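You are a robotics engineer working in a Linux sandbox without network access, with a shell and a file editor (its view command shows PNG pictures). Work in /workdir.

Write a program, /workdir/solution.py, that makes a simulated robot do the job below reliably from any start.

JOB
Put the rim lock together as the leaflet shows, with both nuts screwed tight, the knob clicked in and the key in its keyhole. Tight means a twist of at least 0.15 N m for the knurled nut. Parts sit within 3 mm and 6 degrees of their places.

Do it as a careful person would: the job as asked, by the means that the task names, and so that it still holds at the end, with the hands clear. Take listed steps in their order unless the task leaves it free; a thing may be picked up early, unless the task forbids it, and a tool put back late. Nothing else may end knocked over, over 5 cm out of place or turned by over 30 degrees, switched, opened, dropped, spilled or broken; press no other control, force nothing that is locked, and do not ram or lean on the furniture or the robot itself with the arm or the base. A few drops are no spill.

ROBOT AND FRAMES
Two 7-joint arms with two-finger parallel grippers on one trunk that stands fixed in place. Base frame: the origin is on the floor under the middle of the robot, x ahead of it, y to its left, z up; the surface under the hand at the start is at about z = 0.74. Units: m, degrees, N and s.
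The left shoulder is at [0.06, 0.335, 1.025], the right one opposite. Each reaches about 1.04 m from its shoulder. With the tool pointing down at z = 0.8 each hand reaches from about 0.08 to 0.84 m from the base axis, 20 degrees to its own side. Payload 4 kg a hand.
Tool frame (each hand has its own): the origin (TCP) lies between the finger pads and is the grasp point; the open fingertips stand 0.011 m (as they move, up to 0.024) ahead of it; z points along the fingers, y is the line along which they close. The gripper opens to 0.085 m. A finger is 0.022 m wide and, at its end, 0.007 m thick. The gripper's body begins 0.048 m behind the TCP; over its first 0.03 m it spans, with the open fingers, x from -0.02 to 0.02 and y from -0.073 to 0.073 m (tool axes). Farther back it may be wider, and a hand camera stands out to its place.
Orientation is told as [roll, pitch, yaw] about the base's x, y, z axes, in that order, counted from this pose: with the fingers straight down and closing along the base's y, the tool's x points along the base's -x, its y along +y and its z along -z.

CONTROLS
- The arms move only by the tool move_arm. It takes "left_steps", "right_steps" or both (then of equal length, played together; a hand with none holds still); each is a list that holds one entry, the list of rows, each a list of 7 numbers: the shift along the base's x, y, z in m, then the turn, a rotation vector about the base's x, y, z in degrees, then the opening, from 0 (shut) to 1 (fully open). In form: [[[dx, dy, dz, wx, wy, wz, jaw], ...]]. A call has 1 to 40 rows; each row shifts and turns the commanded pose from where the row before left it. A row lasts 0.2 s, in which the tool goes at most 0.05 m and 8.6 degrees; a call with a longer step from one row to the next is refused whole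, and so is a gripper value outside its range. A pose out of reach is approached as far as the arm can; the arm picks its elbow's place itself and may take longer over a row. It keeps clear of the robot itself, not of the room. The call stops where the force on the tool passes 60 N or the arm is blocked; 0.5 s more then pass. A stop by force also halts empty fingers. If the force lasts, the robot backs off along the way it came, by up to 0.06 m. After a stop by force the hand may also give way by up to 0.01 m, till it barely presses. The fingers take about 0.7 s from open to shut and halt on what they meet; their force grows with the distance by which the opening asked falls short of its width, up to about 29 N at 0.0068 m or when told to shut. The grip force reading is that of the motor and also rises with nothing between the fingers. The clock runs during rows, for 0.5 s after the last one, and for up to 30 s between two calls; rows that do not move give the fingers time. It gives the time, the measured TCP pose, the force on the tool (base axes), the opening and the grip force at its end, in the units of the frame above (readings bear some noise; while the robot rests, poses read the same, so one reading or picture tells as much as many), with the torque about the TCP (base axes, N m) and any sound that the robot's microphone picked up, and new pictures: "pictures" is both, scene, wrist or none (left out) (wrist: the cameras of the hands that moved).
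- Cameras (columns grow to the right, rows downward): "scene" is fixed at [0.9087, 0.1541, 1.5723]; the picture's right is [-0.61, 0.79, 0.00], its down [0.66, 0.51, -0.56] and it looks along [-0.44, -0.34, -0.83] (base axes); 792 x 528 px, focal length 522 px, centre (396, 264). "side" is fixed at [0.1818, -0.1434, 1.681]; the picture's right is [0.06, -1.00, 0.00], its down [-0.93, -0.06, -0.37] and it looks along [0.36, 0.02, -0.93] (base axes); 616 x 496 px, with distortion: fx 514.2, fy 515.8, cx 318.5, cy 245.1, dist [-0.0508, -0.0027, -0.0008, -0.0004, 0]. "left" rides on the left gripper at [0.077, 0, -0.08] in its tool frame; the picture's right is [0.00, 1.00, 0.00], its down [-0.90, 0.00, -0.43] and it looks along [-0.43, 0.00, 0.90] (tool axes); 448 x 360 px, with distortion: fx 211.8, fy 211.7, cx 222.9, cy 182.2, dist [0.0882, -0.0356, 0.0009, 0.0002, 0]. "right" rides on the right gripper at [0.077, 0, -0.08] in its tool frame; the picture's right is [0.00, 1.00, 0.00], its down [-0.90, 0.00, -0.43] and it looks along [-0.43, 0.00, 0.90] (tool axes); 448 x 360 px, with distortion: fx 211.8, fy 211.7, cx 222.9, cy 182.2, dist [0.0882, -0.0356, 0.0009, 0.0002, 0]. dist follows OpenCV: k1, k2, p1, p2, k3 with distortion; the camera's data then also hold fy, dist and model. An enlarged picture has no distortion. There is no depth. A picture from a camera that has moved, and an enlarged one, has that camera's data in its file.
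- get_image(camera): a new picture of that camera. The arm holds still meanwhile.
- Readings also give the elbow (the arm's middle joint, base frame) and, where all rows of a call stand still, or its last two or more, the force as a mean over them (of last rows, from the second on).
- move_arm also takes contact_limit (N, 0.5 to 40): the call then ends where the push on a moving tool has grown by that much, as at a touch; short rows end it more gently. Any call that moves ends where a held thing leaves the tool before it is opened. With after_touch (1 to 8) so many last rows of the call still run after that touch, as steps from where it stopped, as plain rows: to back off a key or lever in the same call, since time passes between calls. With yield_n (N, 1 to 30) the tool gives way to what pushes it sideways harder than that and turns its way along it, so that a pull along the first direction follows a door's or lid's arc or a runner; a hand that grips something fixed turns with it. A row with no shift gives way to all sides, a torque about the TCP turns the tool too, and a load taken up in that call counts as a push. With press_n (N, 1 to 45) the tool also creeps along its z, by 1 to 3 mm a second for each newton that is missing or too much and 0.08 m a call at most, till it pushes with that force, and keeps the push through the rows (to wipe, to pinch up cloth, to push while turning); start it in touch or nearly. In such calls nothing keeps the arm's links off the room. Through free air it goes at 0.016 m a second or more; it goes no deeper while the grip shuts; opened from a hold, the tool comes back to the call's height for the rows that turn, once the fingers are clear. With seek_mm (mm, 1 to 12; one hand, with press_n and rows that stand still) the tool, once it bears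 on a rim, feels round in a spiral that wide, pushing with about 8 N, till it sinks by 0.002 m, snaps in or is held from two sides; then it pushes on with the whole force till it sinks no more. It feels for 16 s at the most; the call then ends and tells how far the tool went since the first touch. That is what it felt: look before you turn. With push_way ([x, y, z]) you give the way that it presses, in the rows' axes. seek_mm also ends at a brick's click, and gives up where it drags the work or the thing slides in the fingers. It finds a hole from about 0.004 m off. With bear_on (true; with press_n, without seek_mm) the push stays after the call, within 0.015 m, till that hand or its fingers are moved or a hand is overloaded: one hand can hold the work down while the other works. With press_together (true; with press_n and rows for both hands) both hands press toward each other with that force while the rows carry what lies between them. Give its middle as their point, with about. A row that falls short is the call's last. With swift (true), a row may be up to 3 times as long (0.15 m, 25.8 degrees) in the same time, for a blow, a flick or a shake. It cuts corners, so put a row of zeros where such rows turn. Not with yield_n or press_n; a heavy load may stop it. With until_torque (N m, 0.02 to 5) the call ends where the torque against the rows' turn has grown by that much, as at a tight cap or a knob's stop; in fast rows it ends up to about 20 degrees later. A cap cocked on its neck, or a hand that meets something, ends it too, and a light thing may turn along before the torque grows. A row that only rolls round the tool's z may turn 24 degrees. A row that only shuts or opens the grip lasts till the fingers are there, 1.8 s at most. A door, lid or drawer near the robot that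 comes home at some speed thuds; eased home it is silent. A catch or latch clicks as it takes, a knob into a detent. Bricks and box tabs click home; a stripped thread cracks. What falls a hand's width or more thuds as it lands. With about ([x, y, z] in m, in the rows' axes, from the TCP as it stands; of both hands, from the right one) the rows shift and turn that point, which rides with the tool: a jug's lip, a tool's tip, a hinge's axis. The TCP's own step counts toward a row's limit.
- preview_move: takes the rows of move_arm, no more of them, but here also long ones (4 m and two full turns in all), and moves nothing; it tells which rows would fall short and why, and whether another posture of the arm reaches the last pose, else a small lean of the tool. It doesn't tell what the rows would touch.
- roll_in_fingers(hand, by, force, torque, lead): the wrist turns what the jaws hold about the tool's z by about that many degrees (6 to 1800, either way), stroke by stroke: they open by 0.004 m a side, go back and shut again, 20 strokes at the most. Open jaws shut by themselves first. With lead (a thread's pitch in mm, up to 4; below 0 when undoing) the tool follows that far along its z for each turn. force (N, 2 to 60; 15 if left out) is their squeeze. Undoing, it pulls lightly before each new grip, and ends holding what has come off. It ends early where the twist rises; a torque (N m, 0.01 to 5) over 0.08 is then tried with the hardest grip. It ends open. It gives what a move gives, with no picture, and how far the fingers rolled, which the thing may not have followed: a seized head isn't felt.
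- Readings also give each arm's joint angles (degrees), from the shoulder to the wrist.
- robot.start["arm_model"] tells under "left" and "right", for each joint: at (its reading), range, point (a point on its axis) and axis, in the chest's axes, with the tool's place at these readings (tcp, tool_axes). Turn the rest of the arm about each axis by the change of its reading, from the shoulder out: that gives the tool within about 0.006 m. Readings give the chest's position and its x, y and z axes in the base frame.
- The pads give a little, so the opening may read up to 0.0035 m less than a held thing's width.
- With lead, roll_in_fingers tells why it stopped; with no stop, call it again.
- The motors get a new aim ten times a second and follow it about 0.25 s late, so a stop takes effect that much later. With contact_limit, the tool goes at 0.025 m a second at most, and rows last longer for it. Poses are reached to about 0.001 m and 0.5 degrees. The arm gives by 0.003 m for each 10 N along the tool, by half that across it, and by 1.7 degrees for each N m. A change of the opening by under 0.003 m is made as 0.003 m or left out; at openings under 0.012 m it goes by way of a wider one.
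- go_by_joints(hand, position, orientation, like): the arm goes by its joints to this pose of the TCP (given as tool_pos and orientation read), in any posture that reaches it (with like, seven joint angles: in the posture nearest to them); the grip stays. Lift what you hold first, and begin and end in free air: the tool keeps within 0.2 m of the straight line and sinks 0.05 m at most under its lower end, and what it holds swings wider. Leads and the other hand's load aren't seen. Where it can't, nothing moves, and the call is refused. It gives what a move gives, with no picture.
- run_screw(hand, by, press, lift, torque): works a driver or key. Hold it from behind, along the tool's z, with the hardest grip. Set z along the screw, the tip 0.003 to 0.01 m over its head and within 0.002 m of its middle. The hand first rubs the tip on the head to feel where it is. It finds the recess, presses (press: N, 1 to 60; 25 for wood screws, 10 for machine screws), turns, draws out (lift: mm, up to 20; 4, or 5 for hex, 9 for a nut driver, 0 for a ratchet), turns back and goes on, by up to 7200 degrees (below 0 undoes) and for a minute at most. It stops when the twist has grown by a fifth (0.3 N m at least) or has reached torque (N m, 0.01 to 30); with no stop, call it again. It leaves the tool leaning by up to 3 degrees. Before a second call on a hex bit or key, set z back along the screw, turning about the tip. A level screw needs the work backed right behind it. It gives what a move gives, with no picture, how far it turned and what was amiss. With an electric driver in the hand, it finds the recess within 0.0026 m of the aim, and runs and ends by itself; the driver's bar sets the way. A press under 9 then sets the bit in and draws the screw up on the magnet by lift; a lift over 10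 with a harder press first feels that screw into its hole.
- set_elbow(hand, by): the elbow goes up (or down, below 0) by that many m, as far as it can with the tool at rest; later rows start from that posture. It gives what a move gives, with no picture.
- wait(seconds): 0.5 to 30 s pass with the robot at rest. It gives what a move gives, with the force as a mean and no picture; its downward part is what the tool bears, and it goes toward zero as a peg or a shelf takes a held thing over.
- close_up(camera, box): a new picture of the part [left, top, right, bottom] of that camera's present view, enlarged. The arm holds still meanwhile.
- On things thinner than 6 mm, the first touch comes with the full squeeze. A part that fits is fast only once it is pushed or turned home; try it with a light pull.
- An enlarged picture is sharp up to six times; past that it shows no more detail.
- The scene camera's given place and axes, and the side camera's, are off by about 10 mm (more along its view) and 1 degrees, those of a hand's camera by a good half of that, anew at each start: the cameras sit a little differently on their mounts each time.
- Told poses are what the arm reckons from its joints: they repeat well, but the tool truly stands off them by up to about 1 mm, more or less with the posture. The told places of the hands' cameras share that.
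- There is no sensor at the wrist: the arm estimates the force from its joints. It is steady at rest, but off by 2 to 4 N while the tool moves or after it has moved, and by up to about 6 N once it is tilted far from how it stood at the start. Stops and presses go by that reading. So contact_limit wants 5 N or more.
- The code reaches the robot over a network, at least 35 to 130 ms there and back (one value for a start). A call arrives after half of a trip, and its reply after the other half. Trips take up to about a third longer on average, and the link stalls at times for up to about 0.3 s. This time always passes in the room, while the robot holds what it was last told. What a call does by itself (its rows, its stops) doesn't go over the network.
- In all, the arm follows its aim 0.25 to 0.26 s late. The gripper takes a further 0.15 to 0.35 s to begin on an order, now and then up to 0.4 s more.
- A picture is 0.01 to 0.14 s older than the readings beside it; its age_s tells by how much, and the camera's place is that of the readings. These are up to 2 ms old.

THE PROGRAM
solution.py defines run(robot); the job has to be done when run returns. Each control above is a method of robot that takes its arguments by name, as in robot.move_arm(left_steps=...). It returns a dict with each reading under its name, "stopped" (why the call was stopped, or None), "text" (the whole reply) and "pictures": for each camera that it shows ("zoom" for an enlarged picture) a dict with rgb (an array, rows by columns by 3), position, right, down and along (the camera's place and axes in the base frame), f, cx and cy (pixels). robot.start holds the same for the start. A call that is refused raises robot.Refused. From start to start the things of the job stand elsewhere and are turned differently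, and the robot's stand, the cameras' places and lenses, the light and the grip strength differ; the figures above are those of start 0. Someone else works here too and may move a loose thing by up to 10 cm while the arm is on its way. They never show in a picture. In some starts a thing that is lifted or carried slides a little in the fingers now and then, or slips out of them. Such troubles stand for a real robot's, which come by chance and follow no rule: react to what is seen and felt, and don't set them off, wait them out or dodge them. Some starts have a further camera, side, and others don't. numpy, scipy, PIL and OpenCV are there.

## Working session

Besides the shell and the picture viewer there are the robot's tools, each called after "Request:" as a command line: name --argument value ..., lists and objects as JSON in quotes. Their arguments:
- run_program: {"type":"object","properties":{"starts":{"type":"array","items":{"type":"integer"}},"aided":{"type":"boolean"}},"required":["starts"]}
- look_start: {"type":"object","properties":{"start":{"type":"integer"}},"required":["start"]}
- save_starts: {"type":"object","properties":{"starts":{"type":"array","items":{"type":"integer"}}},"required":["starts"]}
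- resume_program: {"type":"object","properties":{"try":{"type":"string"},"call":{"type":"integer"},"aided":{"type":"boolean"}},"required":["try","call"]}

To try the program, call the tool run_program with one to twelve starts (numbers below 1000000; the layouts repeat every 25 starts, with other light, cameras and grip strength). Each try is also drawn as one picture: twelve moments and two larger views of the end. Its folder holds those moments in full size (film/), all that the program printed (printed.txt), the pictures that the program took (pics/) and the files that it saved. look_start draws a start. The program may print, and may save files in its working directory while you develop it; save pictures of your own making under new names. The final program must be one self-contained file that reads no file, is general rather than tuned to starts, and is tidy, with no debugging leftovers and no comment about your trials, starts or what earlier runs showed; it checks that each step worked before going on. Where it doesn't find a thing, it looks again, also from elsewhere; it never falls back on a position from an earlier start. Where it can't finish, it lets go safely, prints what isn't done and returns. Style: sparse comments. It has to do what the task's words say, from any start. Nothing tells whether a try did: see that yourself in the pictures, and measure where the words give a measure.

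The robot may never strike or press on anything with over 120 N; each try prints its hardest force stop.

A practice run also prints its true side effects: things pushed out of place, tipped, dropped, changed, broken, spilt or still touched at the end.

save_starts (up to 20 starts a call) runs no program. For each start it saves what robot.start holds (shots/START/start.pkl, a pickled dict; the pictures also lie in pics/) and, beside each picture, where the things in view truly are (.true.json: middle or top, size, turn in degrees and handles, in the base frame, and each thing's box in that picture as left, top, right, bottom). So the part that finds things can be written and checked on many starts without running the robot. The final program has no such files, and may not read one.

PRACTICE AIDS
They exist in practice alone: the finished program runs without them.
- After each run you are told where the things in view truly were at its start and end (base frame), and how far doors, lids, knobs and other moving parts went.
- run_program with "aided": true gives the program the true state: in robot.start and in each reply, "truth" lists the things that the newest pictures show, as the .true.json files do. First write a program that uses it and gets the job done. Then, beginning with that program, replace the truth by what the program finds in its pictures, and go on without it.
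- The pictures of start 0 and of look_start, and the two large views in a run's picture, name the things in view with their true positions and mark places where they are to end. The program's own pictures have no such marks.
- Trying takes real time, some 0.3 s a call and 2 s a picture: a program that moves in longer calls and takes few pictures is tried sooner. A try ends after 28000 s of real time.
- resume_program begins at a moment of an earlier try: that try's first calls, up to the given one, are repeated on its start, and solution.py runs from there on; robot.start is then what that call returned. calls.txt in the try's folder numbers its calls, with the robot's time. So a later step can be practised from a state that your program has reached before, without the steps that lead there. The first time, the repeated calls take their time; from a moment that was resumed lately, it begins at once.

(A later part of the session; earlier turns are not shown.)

```bash
cd /workdir; ls; ls src runs tmp data; wc -l src/*.py
```

```text
__pycache__
base0.py
build
data
dev.py
devhook.py
kin0.py
kin1.py
pics
py
runs
shots
solution.py
src
start0
tmp
tools.py
truths.py
data:
d005.pkl
d006.pkl
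delta0.npy
items2.pkl
mount0.npy

runs:
002_start0
003_start0
004_start0
005_start0
006_start0
007_start0
008_start5
009_start5
010_start8

src:
a_geom.py
b_mesh.py
c_shapes.py
d_fit.py
e_find.py
f_arm.py
g_terrain.py
h_bench.py

tmp:
m.png
m2.png
m3.png
main.py
t.py
t2.py
   72 src/a_geom.py
  140 src/b_mesh.py
  133 src/c_shapes.py
  169 src/d_fit.py
   88 src/e_find.py
  128 src/f_arm.py
   35 src/g_terrain.py
  108 src/h_bench.py
  873 total
```

```bash
cd /workdir; cat src/a_geom.py src/b_mesh.py src/c_shapes.py
```

```text
"""Assembles the rim lock: finds each part by fitting its edges to hand-camera pictures, then places it."""
import functools
import itertools

import cv2
import numpy as np
from scipy import ndimage
from scipy.optimize import least_squares
from scipy.spatial.transform import Rotation

MM = 1e-3
UP = np.array([0., 0., 1.])


# Rigid motions, as 4 x 4 matrices.

def pose(p=(0, 0, 0), R=np.eye(3)):
    T = np.eye(4)
    T[:3, :3], T[:3, 3] = R, p
    return T


def turn(axis, degrees):
    return Rotation.from_rotvec(unit(np.array(axis, float)) * degrees, degrees=True).as_matrix()


def at(x=0, y=0, z=0, yaw=0):
    return pose(np.array([x, y, z]) * MM, turn(UP, yaw))


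def inv(T):
    return pose(-T[:3, :3].T @ T[:3, 3], T[:3, :3].T)


def apply(T, pts):
    return np.asarray(pts) @ T[:3, :3].T + T[:3, 3]


def unit(v):
    return v / (np.linalg.norm(v, axis=-1, keepdims=True) + 1e-12)


def twist(x):
    return pose(x[:3], Rotation.from_rotvec(x[3:]).as_matrix())


def untwist(T):
    return np.r_[T[:3, 3], Rotation.from_matrix(T[:3, :3]).as_rotvec()]


def angle(R):
    return np.degrees(Rotation.from_matrix(R[:3, :3]).magnitude())


def heading(T):
    return np.degrees(np.arctan2(T[1, 0], T[0, 0]))


def lean(T):
    return np.degrees(np.arccos(np.clip(T[2, 2], -1, 1)))


def wrap(a, period=360):
    return (a + period / 2) % period - period / 2


def swing(a, b):
    """The smallest rotation that takes direction a to direction b."""
    axis = np.cross(a, b)
    return turn(axis, np.degrees(np.arctan2(np.linalg.norm(axis), np.dot(a, b))))


# Shapes, in mm. A solid is a stack of rings; a model is a list of solids.

DARK, STEEL, BRASS, BLUE, WOOD = range(5)


def circle(x, y, r, n=24):
    a = np.arange(n) * 2 * np.pi / n
    return np.c_[x + r * np.cos(a), y + r * np.sin(a)]


def rect(x0, x1, y0, y1):
    return np.array([[x0, y0], [x1, y0], [x1, y1], [x0, y1]], float)


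def ring(outline, z):
    return np.c_[outline, np.full(len(outline), z)]


def prism(colour, outline, z0, z1, *holes):
    loops = [np.array(outline, float)] + [np.array(h, float)[::-1] for h in holes]
    return colour, [np.array([ring(o, z0), ring(o, z1)]) for o in loops]


def box(colour, x0, x1, y0, y1, z0, z1, *holes):
    return prism(colour, rect(x0, x1, y0, y1), z0, z1, *holes)


def lathe(colour, x, y, profile, *holes, n=24):
    bores = prism(colour, [], profile[0][1], profile[-1][1], *holes)[1][1:] if holes else []
    return colour, [np.array([ring(circle(x, y, r, n), z) for r, z in profile])] + bores


def wire(colour, path, r, across):
    t = unit(np.gradient(path, axis=0))
    a = unit(np.cross(t, across))
    c = circle(0, 0, r, 12)
    return colour, [path[:, None] + c[:, :1] * a[:, None] + c[:, 1:] * np.cross(t, a)[:, None]]


def moved(solid, T):
    return solid[0], [apply(T, r * MM) / MM for r in solid[1]]


class Model:
    """Faces for ray casting, and points along every edge that can show in a picture."""

    def __init__(self, solids, spacing=0.8):
        self.solids, self.faces = [], []
        edges = []
        for colour, stacks in solids:
            stacks = [s * MM for s in stacks]
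            caps = [unit(np.cross(r, np.roll(r, -1, 0)).sum(0)) for r in (stacks[0][0], stacks[0][-1])]
            caps[0] = -caps[0]
            tris, normals, signs, starts = [], [], [], []
            for s in stacks:
                nxt = np.roll(s, -1, 1)
                n = unit(np.cross(nxt[1:] - s[:-1], s[1:] - nxt[:-1]))
                around = np.concatenate([np.broadcast_to(caps[0], n[:1].shape), n,
                                         np.broadcast_to(caps[1], n[:1].shape)])
                for e in ((s, nxt, around[:-1], around[1:]), (s[:-1], s[1:], np.roll(n, 1, 1), n)):
                    edges.append(np.stack(e, 2).reshape(-1, 4, 3))
                quads = np.stack([s[:-1], nxt[:-1], nxt[1:], s[:-1], nxt[1:], s[1:]], 2).reshape(-1, 3, 3)
                starts += range(len(signs), len(signs) + len(quads), 2)
                tris.append(quads)
                normals += list(n.reshape(-1, 3))
                signs += [1] * len(quads)
            self.faces += [stacks[0][[0, -1]], tris[0]]
            for end, n in zip((0, -1), caps):
                rim = np.concatenate([np.stack([s[end], np.roll(s[end], -1, 0)], 1) for s in stacks])
                hub = np.broadcast_to(stacks[0][end].mean(0), (len(rim), 1, 3))
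                area = np.cross(rim[:, 0] - hub[:, 0], rim[:, 1] - hub[:, 0]) @ n
                starts.append(len(signs))
                tris.append(np.concatenate([hub, rim], 1))
                normals.append(n)
                signs += list(np.sign(area) * (1 if end else -1))
            tris = np.concatenate(tris)
            lo, hi = tris.min((0, 1)), tris.max((0, 1))
            self.solids.append((colour, tris, np.array(signs, np.int8), np.array(starts), np.array(normals), lo, hi))
        self.edges = np.concatenate(edges)
        a, b, n1, n2 = self.edges.transpose(1, 0, 2)
        bend = (n1 * n2).sum(1)
        length = np.linalg.norm(b - a, axis=1)
        count = np.where((bend < 0.9999) & (length > 0.2 * MM), np.ceil(length / (spacing * MM)), 0).astype(int)
        k = np.repeat(np.arange(len(a)), count)
        order = np.random.default_rng(0).permutation(len(k))
        t = ((np.arange(len(k)) - (np.cumsum(count) - count)[k] + 0.5) / count[k])[order]
        k = k[order]
        self.edge, self.frac = k, t
        self.points = a[k] + t[:, None] * (b - a)[k]
        self.tangent, self.n1, self.n2 = unit(b - a)[k], n1[k], n2[k]
        self.sharp = bend[k] < np.cos(np.radians(38))
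        self.lo = np.min([s[5] for s in self.solids], 0)
        self.hi = np.max([s[6] for s in self.solids], 0)
        self.centre = (self.lo + self.hi) / 2
        self.radius = np.linalg.norm(self.points - self.centre, axis=1).max()

    def cast(self, eye, rays):
        """Per ray: the first hit, in lengths of that ray, and the colour there."""
        depth, colours = np.full(len(rays), np.inf), np.full(len(rays), -1)
        step = 1 / np.where(np.abs(rays) < 1e-12, 1e-12, rays)
        for colour, tris, signs, starts, normals, lo, hi in self.solids:
            t0, t1 = (lo - eye) * step, (hi - eye) * step
            k = np.flatnonzero(np.minimum(t0, t1).max(1) <= np.maximum(t0, t1).min(1))
            if not len(k):
                continue
            v = tris - eye
            d = rays[k].astype(np.float32)
            sides = [d @ np.cross(v[:, i - 1], v[:, i]).T.astype(np.float32) > 0 for i in range(3)]
            inside = (sides[0] == sides[1]) & (sides[1] == sides[2])
            hit = np.add.reduceat(inside * signs, starts, axis=1) > 0
            offset = (v[starts, 0] * normals).sum(1)
            i, j = np.nonzero(hit & (offset < 0))
            t = offset[j] / np.minimum((rays[k[i]] * normals[j]).sum(1), -1e-12)
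            first = np.full(len(rays), np.inf)
            np.minimum.at(first, k[i], t)
            colours[first < depth] = colour
            depth = np.minimum(depth, first)
        return depth, colours

    def outline(self, eye):
        """The edge points that are creases or silhouettes as seen from eye."""
        to_eye = eye - self.points
        f1, f2 = (to_eye * self.n1).sum(1) > 0, (to_eye * self.n2).sum(1) > 0
        return np.flatnonzero((f1 != f2) | (self.sharp & f1))


def cast(bodies, eye, rays):
    depth, colours = np.full(len(rays), np.inf), np.full(len(rays), -1)
    for model, T in bodies:
        d, c = model.cast(apply(inv(T), eye), rays @ T[:3, :3])
        colours = np.where(d < depth, c, colours)
        depth = np.minimum(depth, d)
    return depth, colours


def in_sight(bodies, eye, points, slack=0.6 * MM):
    rays = points - eye
    return cast(bodies, eye, rays)[0] > 1 - slack / np.linalg.norm(rays, axis=1)


# The kit. In the case's frame x points to the bolts' openings, y to the latch's side, and z = 0 on the bench.

FLOOR, RIM = 14.3, 36
POSTS, PINS, HUB, KEYHOLE = [(-58, -34), (58, 2)], [(0, -24), (26, -24)], (-24, 2), (16, -1)
PITCH = 3.51


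def case_shape():
    inner = [(-72.1, -49.1), (72.1, -49.1), (72.1, -35.8), (75, -35.8), (75, -12.2), (72.1, -12.2), (72.1, 17.4),
             (75, 17.4), (75, 36.8), (72.1, 36.8), (72.1, 49.1), (-72.1, 49.1)]
    wall = [(75, 36.8), (75, 52), (-75, 52), (-75, -52), (75, -52), (75, -35.8), (72.1, -35.8), (72.1, -49.1),
            (-72.1, -49.1), (-72.1, 49.1), (72.1, 49.1), (72.1, 36.8)]
    lugs = [(x, y, 20.4) for x in (-66, -46) for y in (20.1, 34.2)] + [(2.2, y, 21.5) for y in (21.1, 33.3)]
    return Model([
        box(WOOD, -81.8, 64.9, -65.6, 65.6, 0, 11.5),
        prism(DARK, inner, 11.5, FLOOR, circle(*HUB, 6.8), circle(*KEYHOLE, 3.8)),
        prism(DARK, wall, 11.5, RIM), box(DARK, 72.1, 75, -12.2, 17.4, 11.5, RIM),
        *[lathe(DARK, *p, [(4.5, FLOOR), (4.5, 35.8)]) for p in POSTS],
        *[lathe(STEEL, *p, [(3, 35.8), (3, 45.2), (2, 46.3)], n=16) for p in POSTS],
        *[lathe(DARK, *p, [(3, FLOOR), (3, 28.6), (1.4, 30.7)], n=16) for p in PINS],
        lathe(DARK, -17.8, 15.6, [(2, FLOOR), (2, 21.2), (0.5, 23.2)], n=12),
        *[box(DARK, x - 2.7, x + 2.7, y - 1.4, y + 1.4, FLOOR, top) for x, y, top in lugs]])


def lever_board_shape():
    return Model([
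        box(WOOD, -49.5, 49.5, -62, 62, 0, 7.6), box(WOOD, 19, 43, 4, 39.5, 7.6, 11.4, circle(31, 16, 6.7)),
        *[box(WOOD, -37, 7.4, y - 5.8, y + 5.8, 7.6, 17) for y in (0, -38)],
        *[box(WOOD, x - 2.7, x + 2.7, y - 1.4, y + 1.4, 7.6, 14) for x in (-27.2, -7.3) for y in (32.9, 46.8)]])


def key_board_shape():
    return Model([
        box(WOOD, -49.5, 46, -61.6, 61.6, 0, 7.6),
        box(WOOD, -34, -6.2, 12.2, 39.9, 7.6, 38.7, rect(-24.9, -15.7, 21.5, 30.7)),
        box(WOOD, 13.8, 45.5, 14.2, 37.9, 7.6, 31.7, rect(22, 37.6, 22.4, 30.1)),
        *[lathe(WOOD, x, -31.8, [(2.5, 7.6), (2.5, 15), (1, 17)], n=12) for x in (-24.4, 22.5)]])


def spring_shape():
    turns = np.linspace(-4.9, 4.9, 148)
    z = np.interp(turns, [-4.9, -4.2, 4.2, 4.9], [-15.6, -4.2 * PITCH, 4.2 * PITCH, 15.6])
    path = np.c_[4.4 * np.cos(2 * np.pi * turns), 4.4 * np.sin(2 * np.pi * turns), z]
    return Model([wire(STEEL, path, 0.55, UP)])


def latch_shape():
    bar = [(-63.8, -12.9), (-55.1, -12.9), (-55.1, -3.8), (32, -3.8), (32, 3.8), (-63.8, 3.8)]
    head = [(32, -8.7), (50.9, -8.7), (61.9, 6.6), (61.9, 8.8), (32, 8.8)]
    return Model([prism(STEEL, bar, 0, 10.4), prism(BRASS, head, 0, 14)])


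def follower_shape():
    square = rect(-4.3, 4.3, -4.3, 4.3)
    return Model([lathe(BRASS, 0, 0, [(6, 0), (6, 2.7)], square),
                  lathe(BRASS, 0, 0, [(8.9, 2.7), (8.9, 19.6), (8.4, 20.3)], square),
                  box(BRASS, -3.3, 3.3, 8.2, 18.2, 2.7, 10.6)])


def dead_bolt_shape():
    return Model([box(STEEL, -9.7, 52.4, -9.8, 9.8, 0, 5.7, circle(0, 0, 3.6), circle(26, 0, 3.6)),
                  box(STEEL, 52.4, 75.8, -10.8, 10.8, 0, 14)])


def lever_shape(colour, side):
    outline = [(-8.9, -4.8), (-8, -6.9), (-5.8, -8.2), (5.9, -9.9), (34, -9.9), (35.4, -9.4), (35.9, -7.9), (35.9, 8),
               (35.5, 9.4), (34, 9.9), (18.2, 9.9), (5.8, 7.8), (-5.4, 7.8), (-7.6, 7.1), (-8.9, 4.7)]
    gate = np.array([(12, 1.4), (22.5, 1.4), (22.5, -3.6), (29.6, -3.6), (29.6, 3.6), (23.1, 3.6), (23.1, 4.6),
                     (12, 4.6)])
    return Model([prism(colour, outline, 0, 4, circle(0, 0, 3.5), (gate * [1, side])[::side])])


def cover_shape():
    keyhole = np.r_[circle(*KEYHOLE, 3.5)[3:-2], [(18.9, -3), (28.3, -3), (28.3, 1), (18.9, 1)]]
    return Model([box(DARK, -75, 75, -52, 52, 0, 2, keyhole, circle(*HUB, 6.2), *[circle(*p, 3.5) for p in POSTS]),
                  lathe(DARK, *HUB, [(13, 2), (13, 14)], circle(*HUB, 6.2), n=32)])


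def nut_shape():
    bore = circle(0, 0, 3.1)
    return Model([lathe(BRASS, 0, 0, [(7, 0), (7, 5)], bore),
                  lathe(BRASS, 0, 0, [(12.6, 5), (12.6, 10.5), (11.6, 12.9)], bore, n=32)])


def knob_shape():
    profile = [(11, 30), (11, 34), (7.5, 37), (7.5, 44), (16, 47.3), (22, 55), (22, 61.5), (17.3, 68.5), (8, 71.4),
               (1, 72)]
    return Model([box(STEEL, -3.8, 3.8, -3.8, 3.8, 0, 30), lathe(BRASS, 0, 0, profile, n=32)])


def key_shape():
    a = np.linspace(-np.pi / 2, 1.5 * np.pi, 25)
    return Model([lathe(STEEL, 0, 0, [(3, 0), (3, 44.1), (4, 44.8), (4, 46.7), (2.8, 50.8)], n=16),
                  box(STEEL, 2.6, 11.2, -1.5, 1.5, 4.1, 14.5),
                  wire(STEEL, np.c_[10.5 * np.cos(a), 0 * a, 59.9 + 9.3 * np.sin(a)], 2.15, [0, 1, 0])])


def tip(width):
    """How far the fingertips stand ahead of the TCP at this opening, in mm."""
    return np.sqrt(57 ** 2 - (width / 2 - 5.5) ** 2) - 32.7


def hand_blocks(width):
    w, t = width / 2, tip(width)
    right = [(-11, 11, w, w + 7, t - 38, t), (-7.5, 7.5, w + 7, w + 13.5, t - 38, t - 6.5)]
    fingers = right + [(x0, x1, -y1, -y0, z0, z1) for x0, x1, y0, y1, z0, z1 in right]
    links = [(-15, 15, -w - 33, w + 33, t - 65, t - 38), (-20, 20, -73, 73, -100, t - 65)]
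    rest = [(-58, 42, -42, 42, -170, -78), (57, 97, -20, 20, -100, -60), (40, 90, -38, 38, -175, -100),
            (-50, 50, -50, 50, -370, -170)]
    return fingers, links, rest


def skin(blocks, spacing):
    points = []
    for b in blocks:
        ends = np.reshape(b, (3, 2))
        grid = np.stack(np.meshgrid(*[np.linspace(lo, hi, int((hi - lo) / spacing) + 2) for lo, hi in ends]), -1)
        points.append(grid[((grid == ends[:, 0]) | (grid == ends[:, 1])).any(-1)])
    return np.concatenate(points) * MM


@functools.cache
def hand_points(width):
    fingers, links, rest = hand_blocks(width)
    return skin(fingers, 3.5), np.r_[skin(links, 9), skin(rest, 16)]


@functools.cache
def hand_shape(width):
    fingers, links, _ = hand_blocks(width)
    return Model([box(DARK, *(np.array(b) + [-1, 1, -.3, .3, 0, 1])) for b in fingers + links], spacing=50)
```

```bash
cd /workdir; cat src/d_fit.py src/e_find.py
```

```text
# Pictures, and fitting models to the edges in them.

def sample(image, u, v):
    return cv2.remap(image, u.astype(np.float32), v.astype(np.float32), cv2.INTER_LINEAR)


def tensor(image):
    gx, gy = (cv2.Scharr(image, cv2.CV_32F, *d, scale=1 / 32) for d in ((1, 0), (0, 1)))
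    return np.dstack([(gx * gx).sum(2), (gx * gy).sum(2), (gy * gy).sum(2)])


def across(J, nx, ny):
    """Strength of the edge with this normal, less that of a crossing one."""
    normal = J[..., 0] * nx * nx + 2 * J[..., 1] * nx * ny + J[..., 2] * ny * ny
    other = J[..., 0] + J[..., 2] - normal
    return np.maximum(np.sqrt(np.maximum(normal, 0)) - np.sqrt(np.maximum(other, 0)), 0)


def join(tiles):
    """One picture from overlapping ones that were taken from the same place."""
    if len(tiles) == 1:
        return tiles[0]
    f = np.mean([t['f'] for t in tiles])
    size = np.array(tiles[0]['rgb'].shape[1::-1])
    corners = np.array([(np.array([[0, 0], size - 1]) - [t['cx'], t['cy']]) * f / t['f'] for t in tiles])
    lo, hi = corners[:, 0].min(0), corners[:, 1].max(0)
    u, v = np.meshgrid(*[np.minimum(np.arange(n), np.arange(n)[::-1]) + 0.1 for n in size])
    feather = (np.minimum(u, 20) * np.minimum(v, 20))[..., None]
    total = 0
    for t in tiles:
        k = f / t['f']
        warp = np.array([[k, 0, -k * t['cx'] - lo[0]], [0, k, -k * t['cy'] - lo[1]]])
        total += cv2.warpAffine(np.dstack([t['rgb'] * feather, feather]).astype(np.float32), warp,
                                tuple((hi - lo).astype(int)))
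    covered = total[..., 3] > 0.005
    nearest = ndimage.distance_transform_edt(~covered, return_distances=False, return_indices=True)
    total = total[tuple(nearest)]
    return dict(rgb=np.rint(total[..., :3] / total[..., 3:]).astype(np.uint8), f=f, cx=-lo[0], cy=-lo[1])


class View:
    """An undistorted picture from a hand's camera; the fingers hide part of it."""

    def __init__(self, picture, tool, camera, width):
        self.T, self.tool, self.hiding = tool @ camera, tool, [(hand_shape(round(width)), tool)]
        self.f, self.c = picture['f'], np.array([picture['cx'], picture['cy']])
        self.width = width  # dev
        self.rgb = np.asarray(picture['rgb'])
        self.size = np.array(self.rgb.shape[1::-1])
        self.smooth = cv2.GaussianBlur(np.sqrt(self.rgb.astype(np.float32) + 10), (0, 0), 0.8)
        self.J = tensor(self.smooth)
        self.grain = max(0.03, np.percentile(np.sqrt(self.J[..., 0] + self.J[..., 2]), 35))

    @property
    def eye(self):
        return self.T[:3, 3]

    def project(self, points):
        c = apply(inv(self.T), points)
        return self.f * c[..., :2] / np.maximum(c[..., 2:], 1e-3) + self.c, c[..., 2]

    def rays(self, uv):
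        return np.c_[(uv - self.c) / self.f, np.ones(len(uv))] @ self.T[:3, :3].T

    def inside(self, uv, margin=2):
        return ((uv > margin) & (uv < self.size - 1 - margin)).all(-1)

    def trace(self, model, T, others, reach, most):
        """Edge strength along the normals of the model's visible edge points."""
        k = model.outline(apply(inv(T), self.eye))
        k = k[self.inside(self.project(apply(T, model.points[k]))[0])][:2 * most]
        points = apply(T, model.points[k])
        seen = in_sight([(model, T), *others, *self.hiding], self.eye, points)
        k, points = k[seen][:most], points[seen][:most]
        if len(k) < 8:
            return None
        uv, depth = self.project(points)
        n = unit(self.project(points + 1e-4 * model.tangent[k] @ T[:3, :3].T)[0] - uv)[:, ::-1] * [1, -1]
        scale = self.f / np.median(depth)
        half = int(np.clip(reach * scale, 4, 70))
        s = np.arange(-half, half + 1)
        J = sample(self.J, uv[:, :1] + s * n[:, :1], uv[:, 1:] + s * n[:, 1:])
        strength = across(J, n[:, :1], n[:, 1:])
        # How far a point's picture moves along its normal when the point moves.
        push = np.c_[n * self.f, -(n * (uv - self.c)).sum(1)] / depth[:, None] @ self.T[:3, :3].T
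        return Trace(k, points, push, strength, half, scale, self.grain)


class Trace:
    def __init__(self, index, points, push, strength, half, scale, grain):
        self.index, self.points, self.push, self.half, self.scale = index, points, push, half, scale
        a, b, c = strength[:, :-2], strength[:, 1:-1], strength[:, 2:]
        peak = (b >= a) & (b > c)
        self.offset = np.arange(1 - half, half) + np.where(peak, (a - c) / np.minimum(2 * (a - 2 * b + c), -1e-9), 0)
        self.weight = peak * b ** 2 / (b ** 2 + (2 * grain) ** 2) * (0.75 + 0.25 * np.minimum(b / (12 * grain), 1))
        self.tolerance = max(0.8, 0.2 * MM * scale)

    def match(self, shift, width):
        w = self.weight * np.exp(-0.5 * ((self.offset - shift[:, None]) / width) ** 2)
        best = np.arange(len(w)), w.argmax(1)
        return self.offset[best], w[best]

    def support(self, shifts, width):
        """Mean edge evidence for many candidate shifts of the points."""
        r = int(2 * width + 1)
        bell = np.exp(-0.5 * (np.arange(-r, r + 1) / width) ** 2)
        padded = np.pad(self.weight, ((0, 0), (2 * r, 2 * r)))
        n = self.weight.shape[1] + 2 * r
        field = np.max([padded[:, i:i + n] * g for i, g in enumerate(bell)], 0)
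        column = np.clip(np.rint(shifts + self.half - 1 + r), 0, n - 1).astype(int)
        return field[np.arange(len(field)), column].mean(1)

    def jacobian(self, frame, centre):
        return np.c_[self.push @ frame, np.cross(self.points - centre, self.push) @ frame]


def search(traces, jacobians, spread, rng):
    """Random search for the small motion that puts most edge points on edges."""
    best, cov = np.zeros(len(spread)), np.diag(spread ** 2)
    for _ in range(4):
        x = best + rng.standard_normal((500, len(spread))) @ np.linalg.cholesky(cov).T
        x[0] = best
        score = -0.004 * ((x / spread) ** 2).sum(1)
        for t, J in zip(traces, jacobians):
            width = max(t.tolerance, 0.3 * np.sqrt(((J @ cov) * J).sum(1).mean()))
            score += t.support(x @ J.T, width) / len(traces)
        top = x[np.argsort(-score)[:20]]
        best, cov = top[0], 0.7 * np.cov(top.T) + 0.06 * cov
    return best


def solve(traces, jacobians, x, prior, bias, widths):
    for width in widths:
        H, g = np.diag(1 / prior ** 2), -bias / prior ** 2
        for t, J in zip(traces, jacobians):
            offset, w = t.match(J @ x, width * t.tolerance)
            w = w * min(1, 60 / len(w)) / t.tolerance ** 2
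            H, g = H + J.T @ (J * w[:, None]), g + J.T @ (w * offset)
        x = np.linalg.solve(H, g)
    return x, H


def fit(model, T, views, spread, others=(), held=False, rounds=3, most=260):
    """Refines a pose; spread is how far off it may be (mm and degrees). A held pose is in tool axes.

    Returns the pose and the share of its edge points that lie on edges.
    """
    spread = np.array(spread, float) * np.repeat([MM, np.pi / 180], 3)
    total, score, rng = np.zeros(6), 0, np.random.default_rng(0)
    for i in range(rounds):
        reach = 2.5 * (spread[:3].max() + model.radius * spread[3:].max() / 2) / (1 + 2 * i)
        traces, jacobians = [], []
        for view in views:
            frame = view.tool if held else np.eye(4)
            t = view.trace(model, frame @ T, others, reach, most)
            if t:
                traces.append(t)
                jacobians.append(t.jacobian(frame[:3, :3], apply(frame @ T, model.centre)))
        if not traces:
            return T, 0
        x = search(traces, jacobians, spread / (1 + 3 * i), rng) if i < rounds - 1 else np.zeros(6)
        x, _ = solve(traces, jacobians, x, spread, total, (2.5, 1.8, 1.3, 1.3))
        total += x
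        centre = pose(apply(T, model.centre))
        T = centre @ twist(x) @ inv(centre) @ T
        score = np.concatenate([t.match(J @ x, 1.3 * t.tolerance)[1] for t, J in zip(traces, jacobians)]).mean()
    return T, score


# Finding things: outlines as seen from above are slid over the edges of several views.

BINS, LEVEL = 8, 4 * MM


def bin_of(direction):
    return np.arctan2(direction[:, 1], direction[:, 0]) / np.pi * BINS % BINS


@functools.lru_cache(16)
def edges_of(view):
    """Rays through the edge pixels, the bench-plane direction of each edge, and its weight."""
    xx, xy, yy = view.J.transpose(2, 0, 1)
    normal = 0.5 * np.arctan2(2 * xy, xx - yy)
    nx, ny = np.cos(normal), np.sin(normal)
    strength = across(view.J, nx, ny)
    u, v = np.meshgrid(*map(np.arange, view.size))
    ridge = (strength >= sample(strength, u + nx, v + ny)) & (strength > sample(strength, u - nx, v - ny))
    ridge &= (strength > 2 * view.grain) & view.inside(np.dstack([u, v]), 3)
    uv = np.c_[u[ridge], v[ridge]]
    rays, beside = (r / -r[:, 2:] for r in (view.rays(uv), view.rays(uv + np.c_[-ny[ridge], nx[ridge]])))
    return rays, beside - rays, 1 / (1 + (4 * view.grain / strength[ridge]) ** 2)


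@functools.cache
def template(model, rest, count):
    R = np.reshape(rest, (3, 3))
    eye = model.centre + 2 * R[2]
    k = model.outline(eye)
    k = k[np.abs(model.tangent[k] @ R[2]) < 0.9][:3 * count]
    k = k[in_sight([(model, np.eye(4))], eye, model.points[k])][:count]
    return (model.points[k] - model.centre) @ R.T, model.tangent[k] @ R.T


class Chart:
    def __init__(self, views, lo, hi, cell):
        self.views, self.lo, self.cell = views, np.array(lo[:2]), cell
        self.shape = tuple(np.ceil((np.array(hi[:2]) - self.lo) / cell).astype(int))
        self.pad = int(0.24 / cell)
        self.levels = {}

    def level(self, n):
        """Per edge direction, how much more evidence each cell holds than its surroundings."""
        if n not in self.levels:
            total, cover = np.zeros((BINS, *self.shape), np.float32), np.zeros(self.shape, np.float32)
            grid = np.dstack([self.lo + np.moveaxis(np.indices(self.shape), 0, -1) * self.cell,
                              np.full(self.shape, n * LEVEL)])
            for view in self.views:
                rays, direction, weight = edges_of(view)
                cells = np.rint((view.eye[:2] + rays[:, :2] * (view.eye[2] - n * LEVEL) - self.lo) / self.cell)
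                ok = ((cells >= 0) & (cells < self.shape)).all(1)
                (i, j), b, weight = cells[ok].astype(int).T, bin_of(direction[ok]), weight[ok]
                field = np.zeros_like(total)
                for near in (np.floor(b), np.floor(b) + 1):
                    np.maximum.at(field, (near.astype(int) % BINS, i, j), weight * np.minimum(2 - 2 * abs(b - near), 1))
                field = np.array([np.maximum(f, 0.6 * cv2.dilate(f, np.ones((3, 3)))) for f in field])
                total += field - cv2.blur(field.mean(0), (11, 11))
                cover += view.inside(view.project(grid)[0])
            field = (100 * total / np.maximum(cover, 1)).astype(np.int16)
            self.levels[n] = np.pad(field, ((0, 0), (self.pad,) * 2, (self.pad,) * 2))
        return self.levels[n]

    def matches(self, model, R, floors, most, yaws=None, count=110):
        """The best places for a model that rests turned by R on a floor at one of these heights."""
        points, tangents = template(model, tuple(R.ravel()), count)
        if yaws is None:
            yaws = np.linspace(0, 360, int(np.clip(3 * model.radius / self.cell, 24, 120)), endpoint=False)
        depth = -((model.points - model.centre) @ R[2]).min()
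        best, which = np.full(self.shape, -30000, np.int16), np.zeros(self.shape, int)
        options = list(itertools.product(floors, yaws))
        for index, (floor, yaw) in enumerate(options):
            spun = turn(UP, yaw)
            cells = np.rint((points @ spun.T)[:, :2] / self.cell).astype(int) + self.pad
            bins = np.rint(bin_of(tangents @ spun.T)).astype(int) % BINS
            score = np.zeros(self.shape, np.int16)
            for (i, j), b, n in zip(cells, bins, np.rint((floor + depth + points[:, 2]) / LEVEL)):
                score += self.level(n)[b, i:i + self.shape[0], j:j + self.shape[1]]
            which[score > best] = index
            best = np.maximum(best, score)
        peaks = np.argwhere(best == ndimage.maximum_filter(best, max(3, int(0.012 / self.cell))))
        found = []
        for cell in peaks[np.argsort(-best[tuple(peaks.T)])[:most]]:
            floor, yaw = options[which[tuple(cell)]]
            T = pose([*self.lo + cell * self.cell, floor + depth], turn(UP, yaw) @ R) @ pose(-model.centre)
            found.append((best[tuple(cell)] / 100 / len(points), T))
        return found
```

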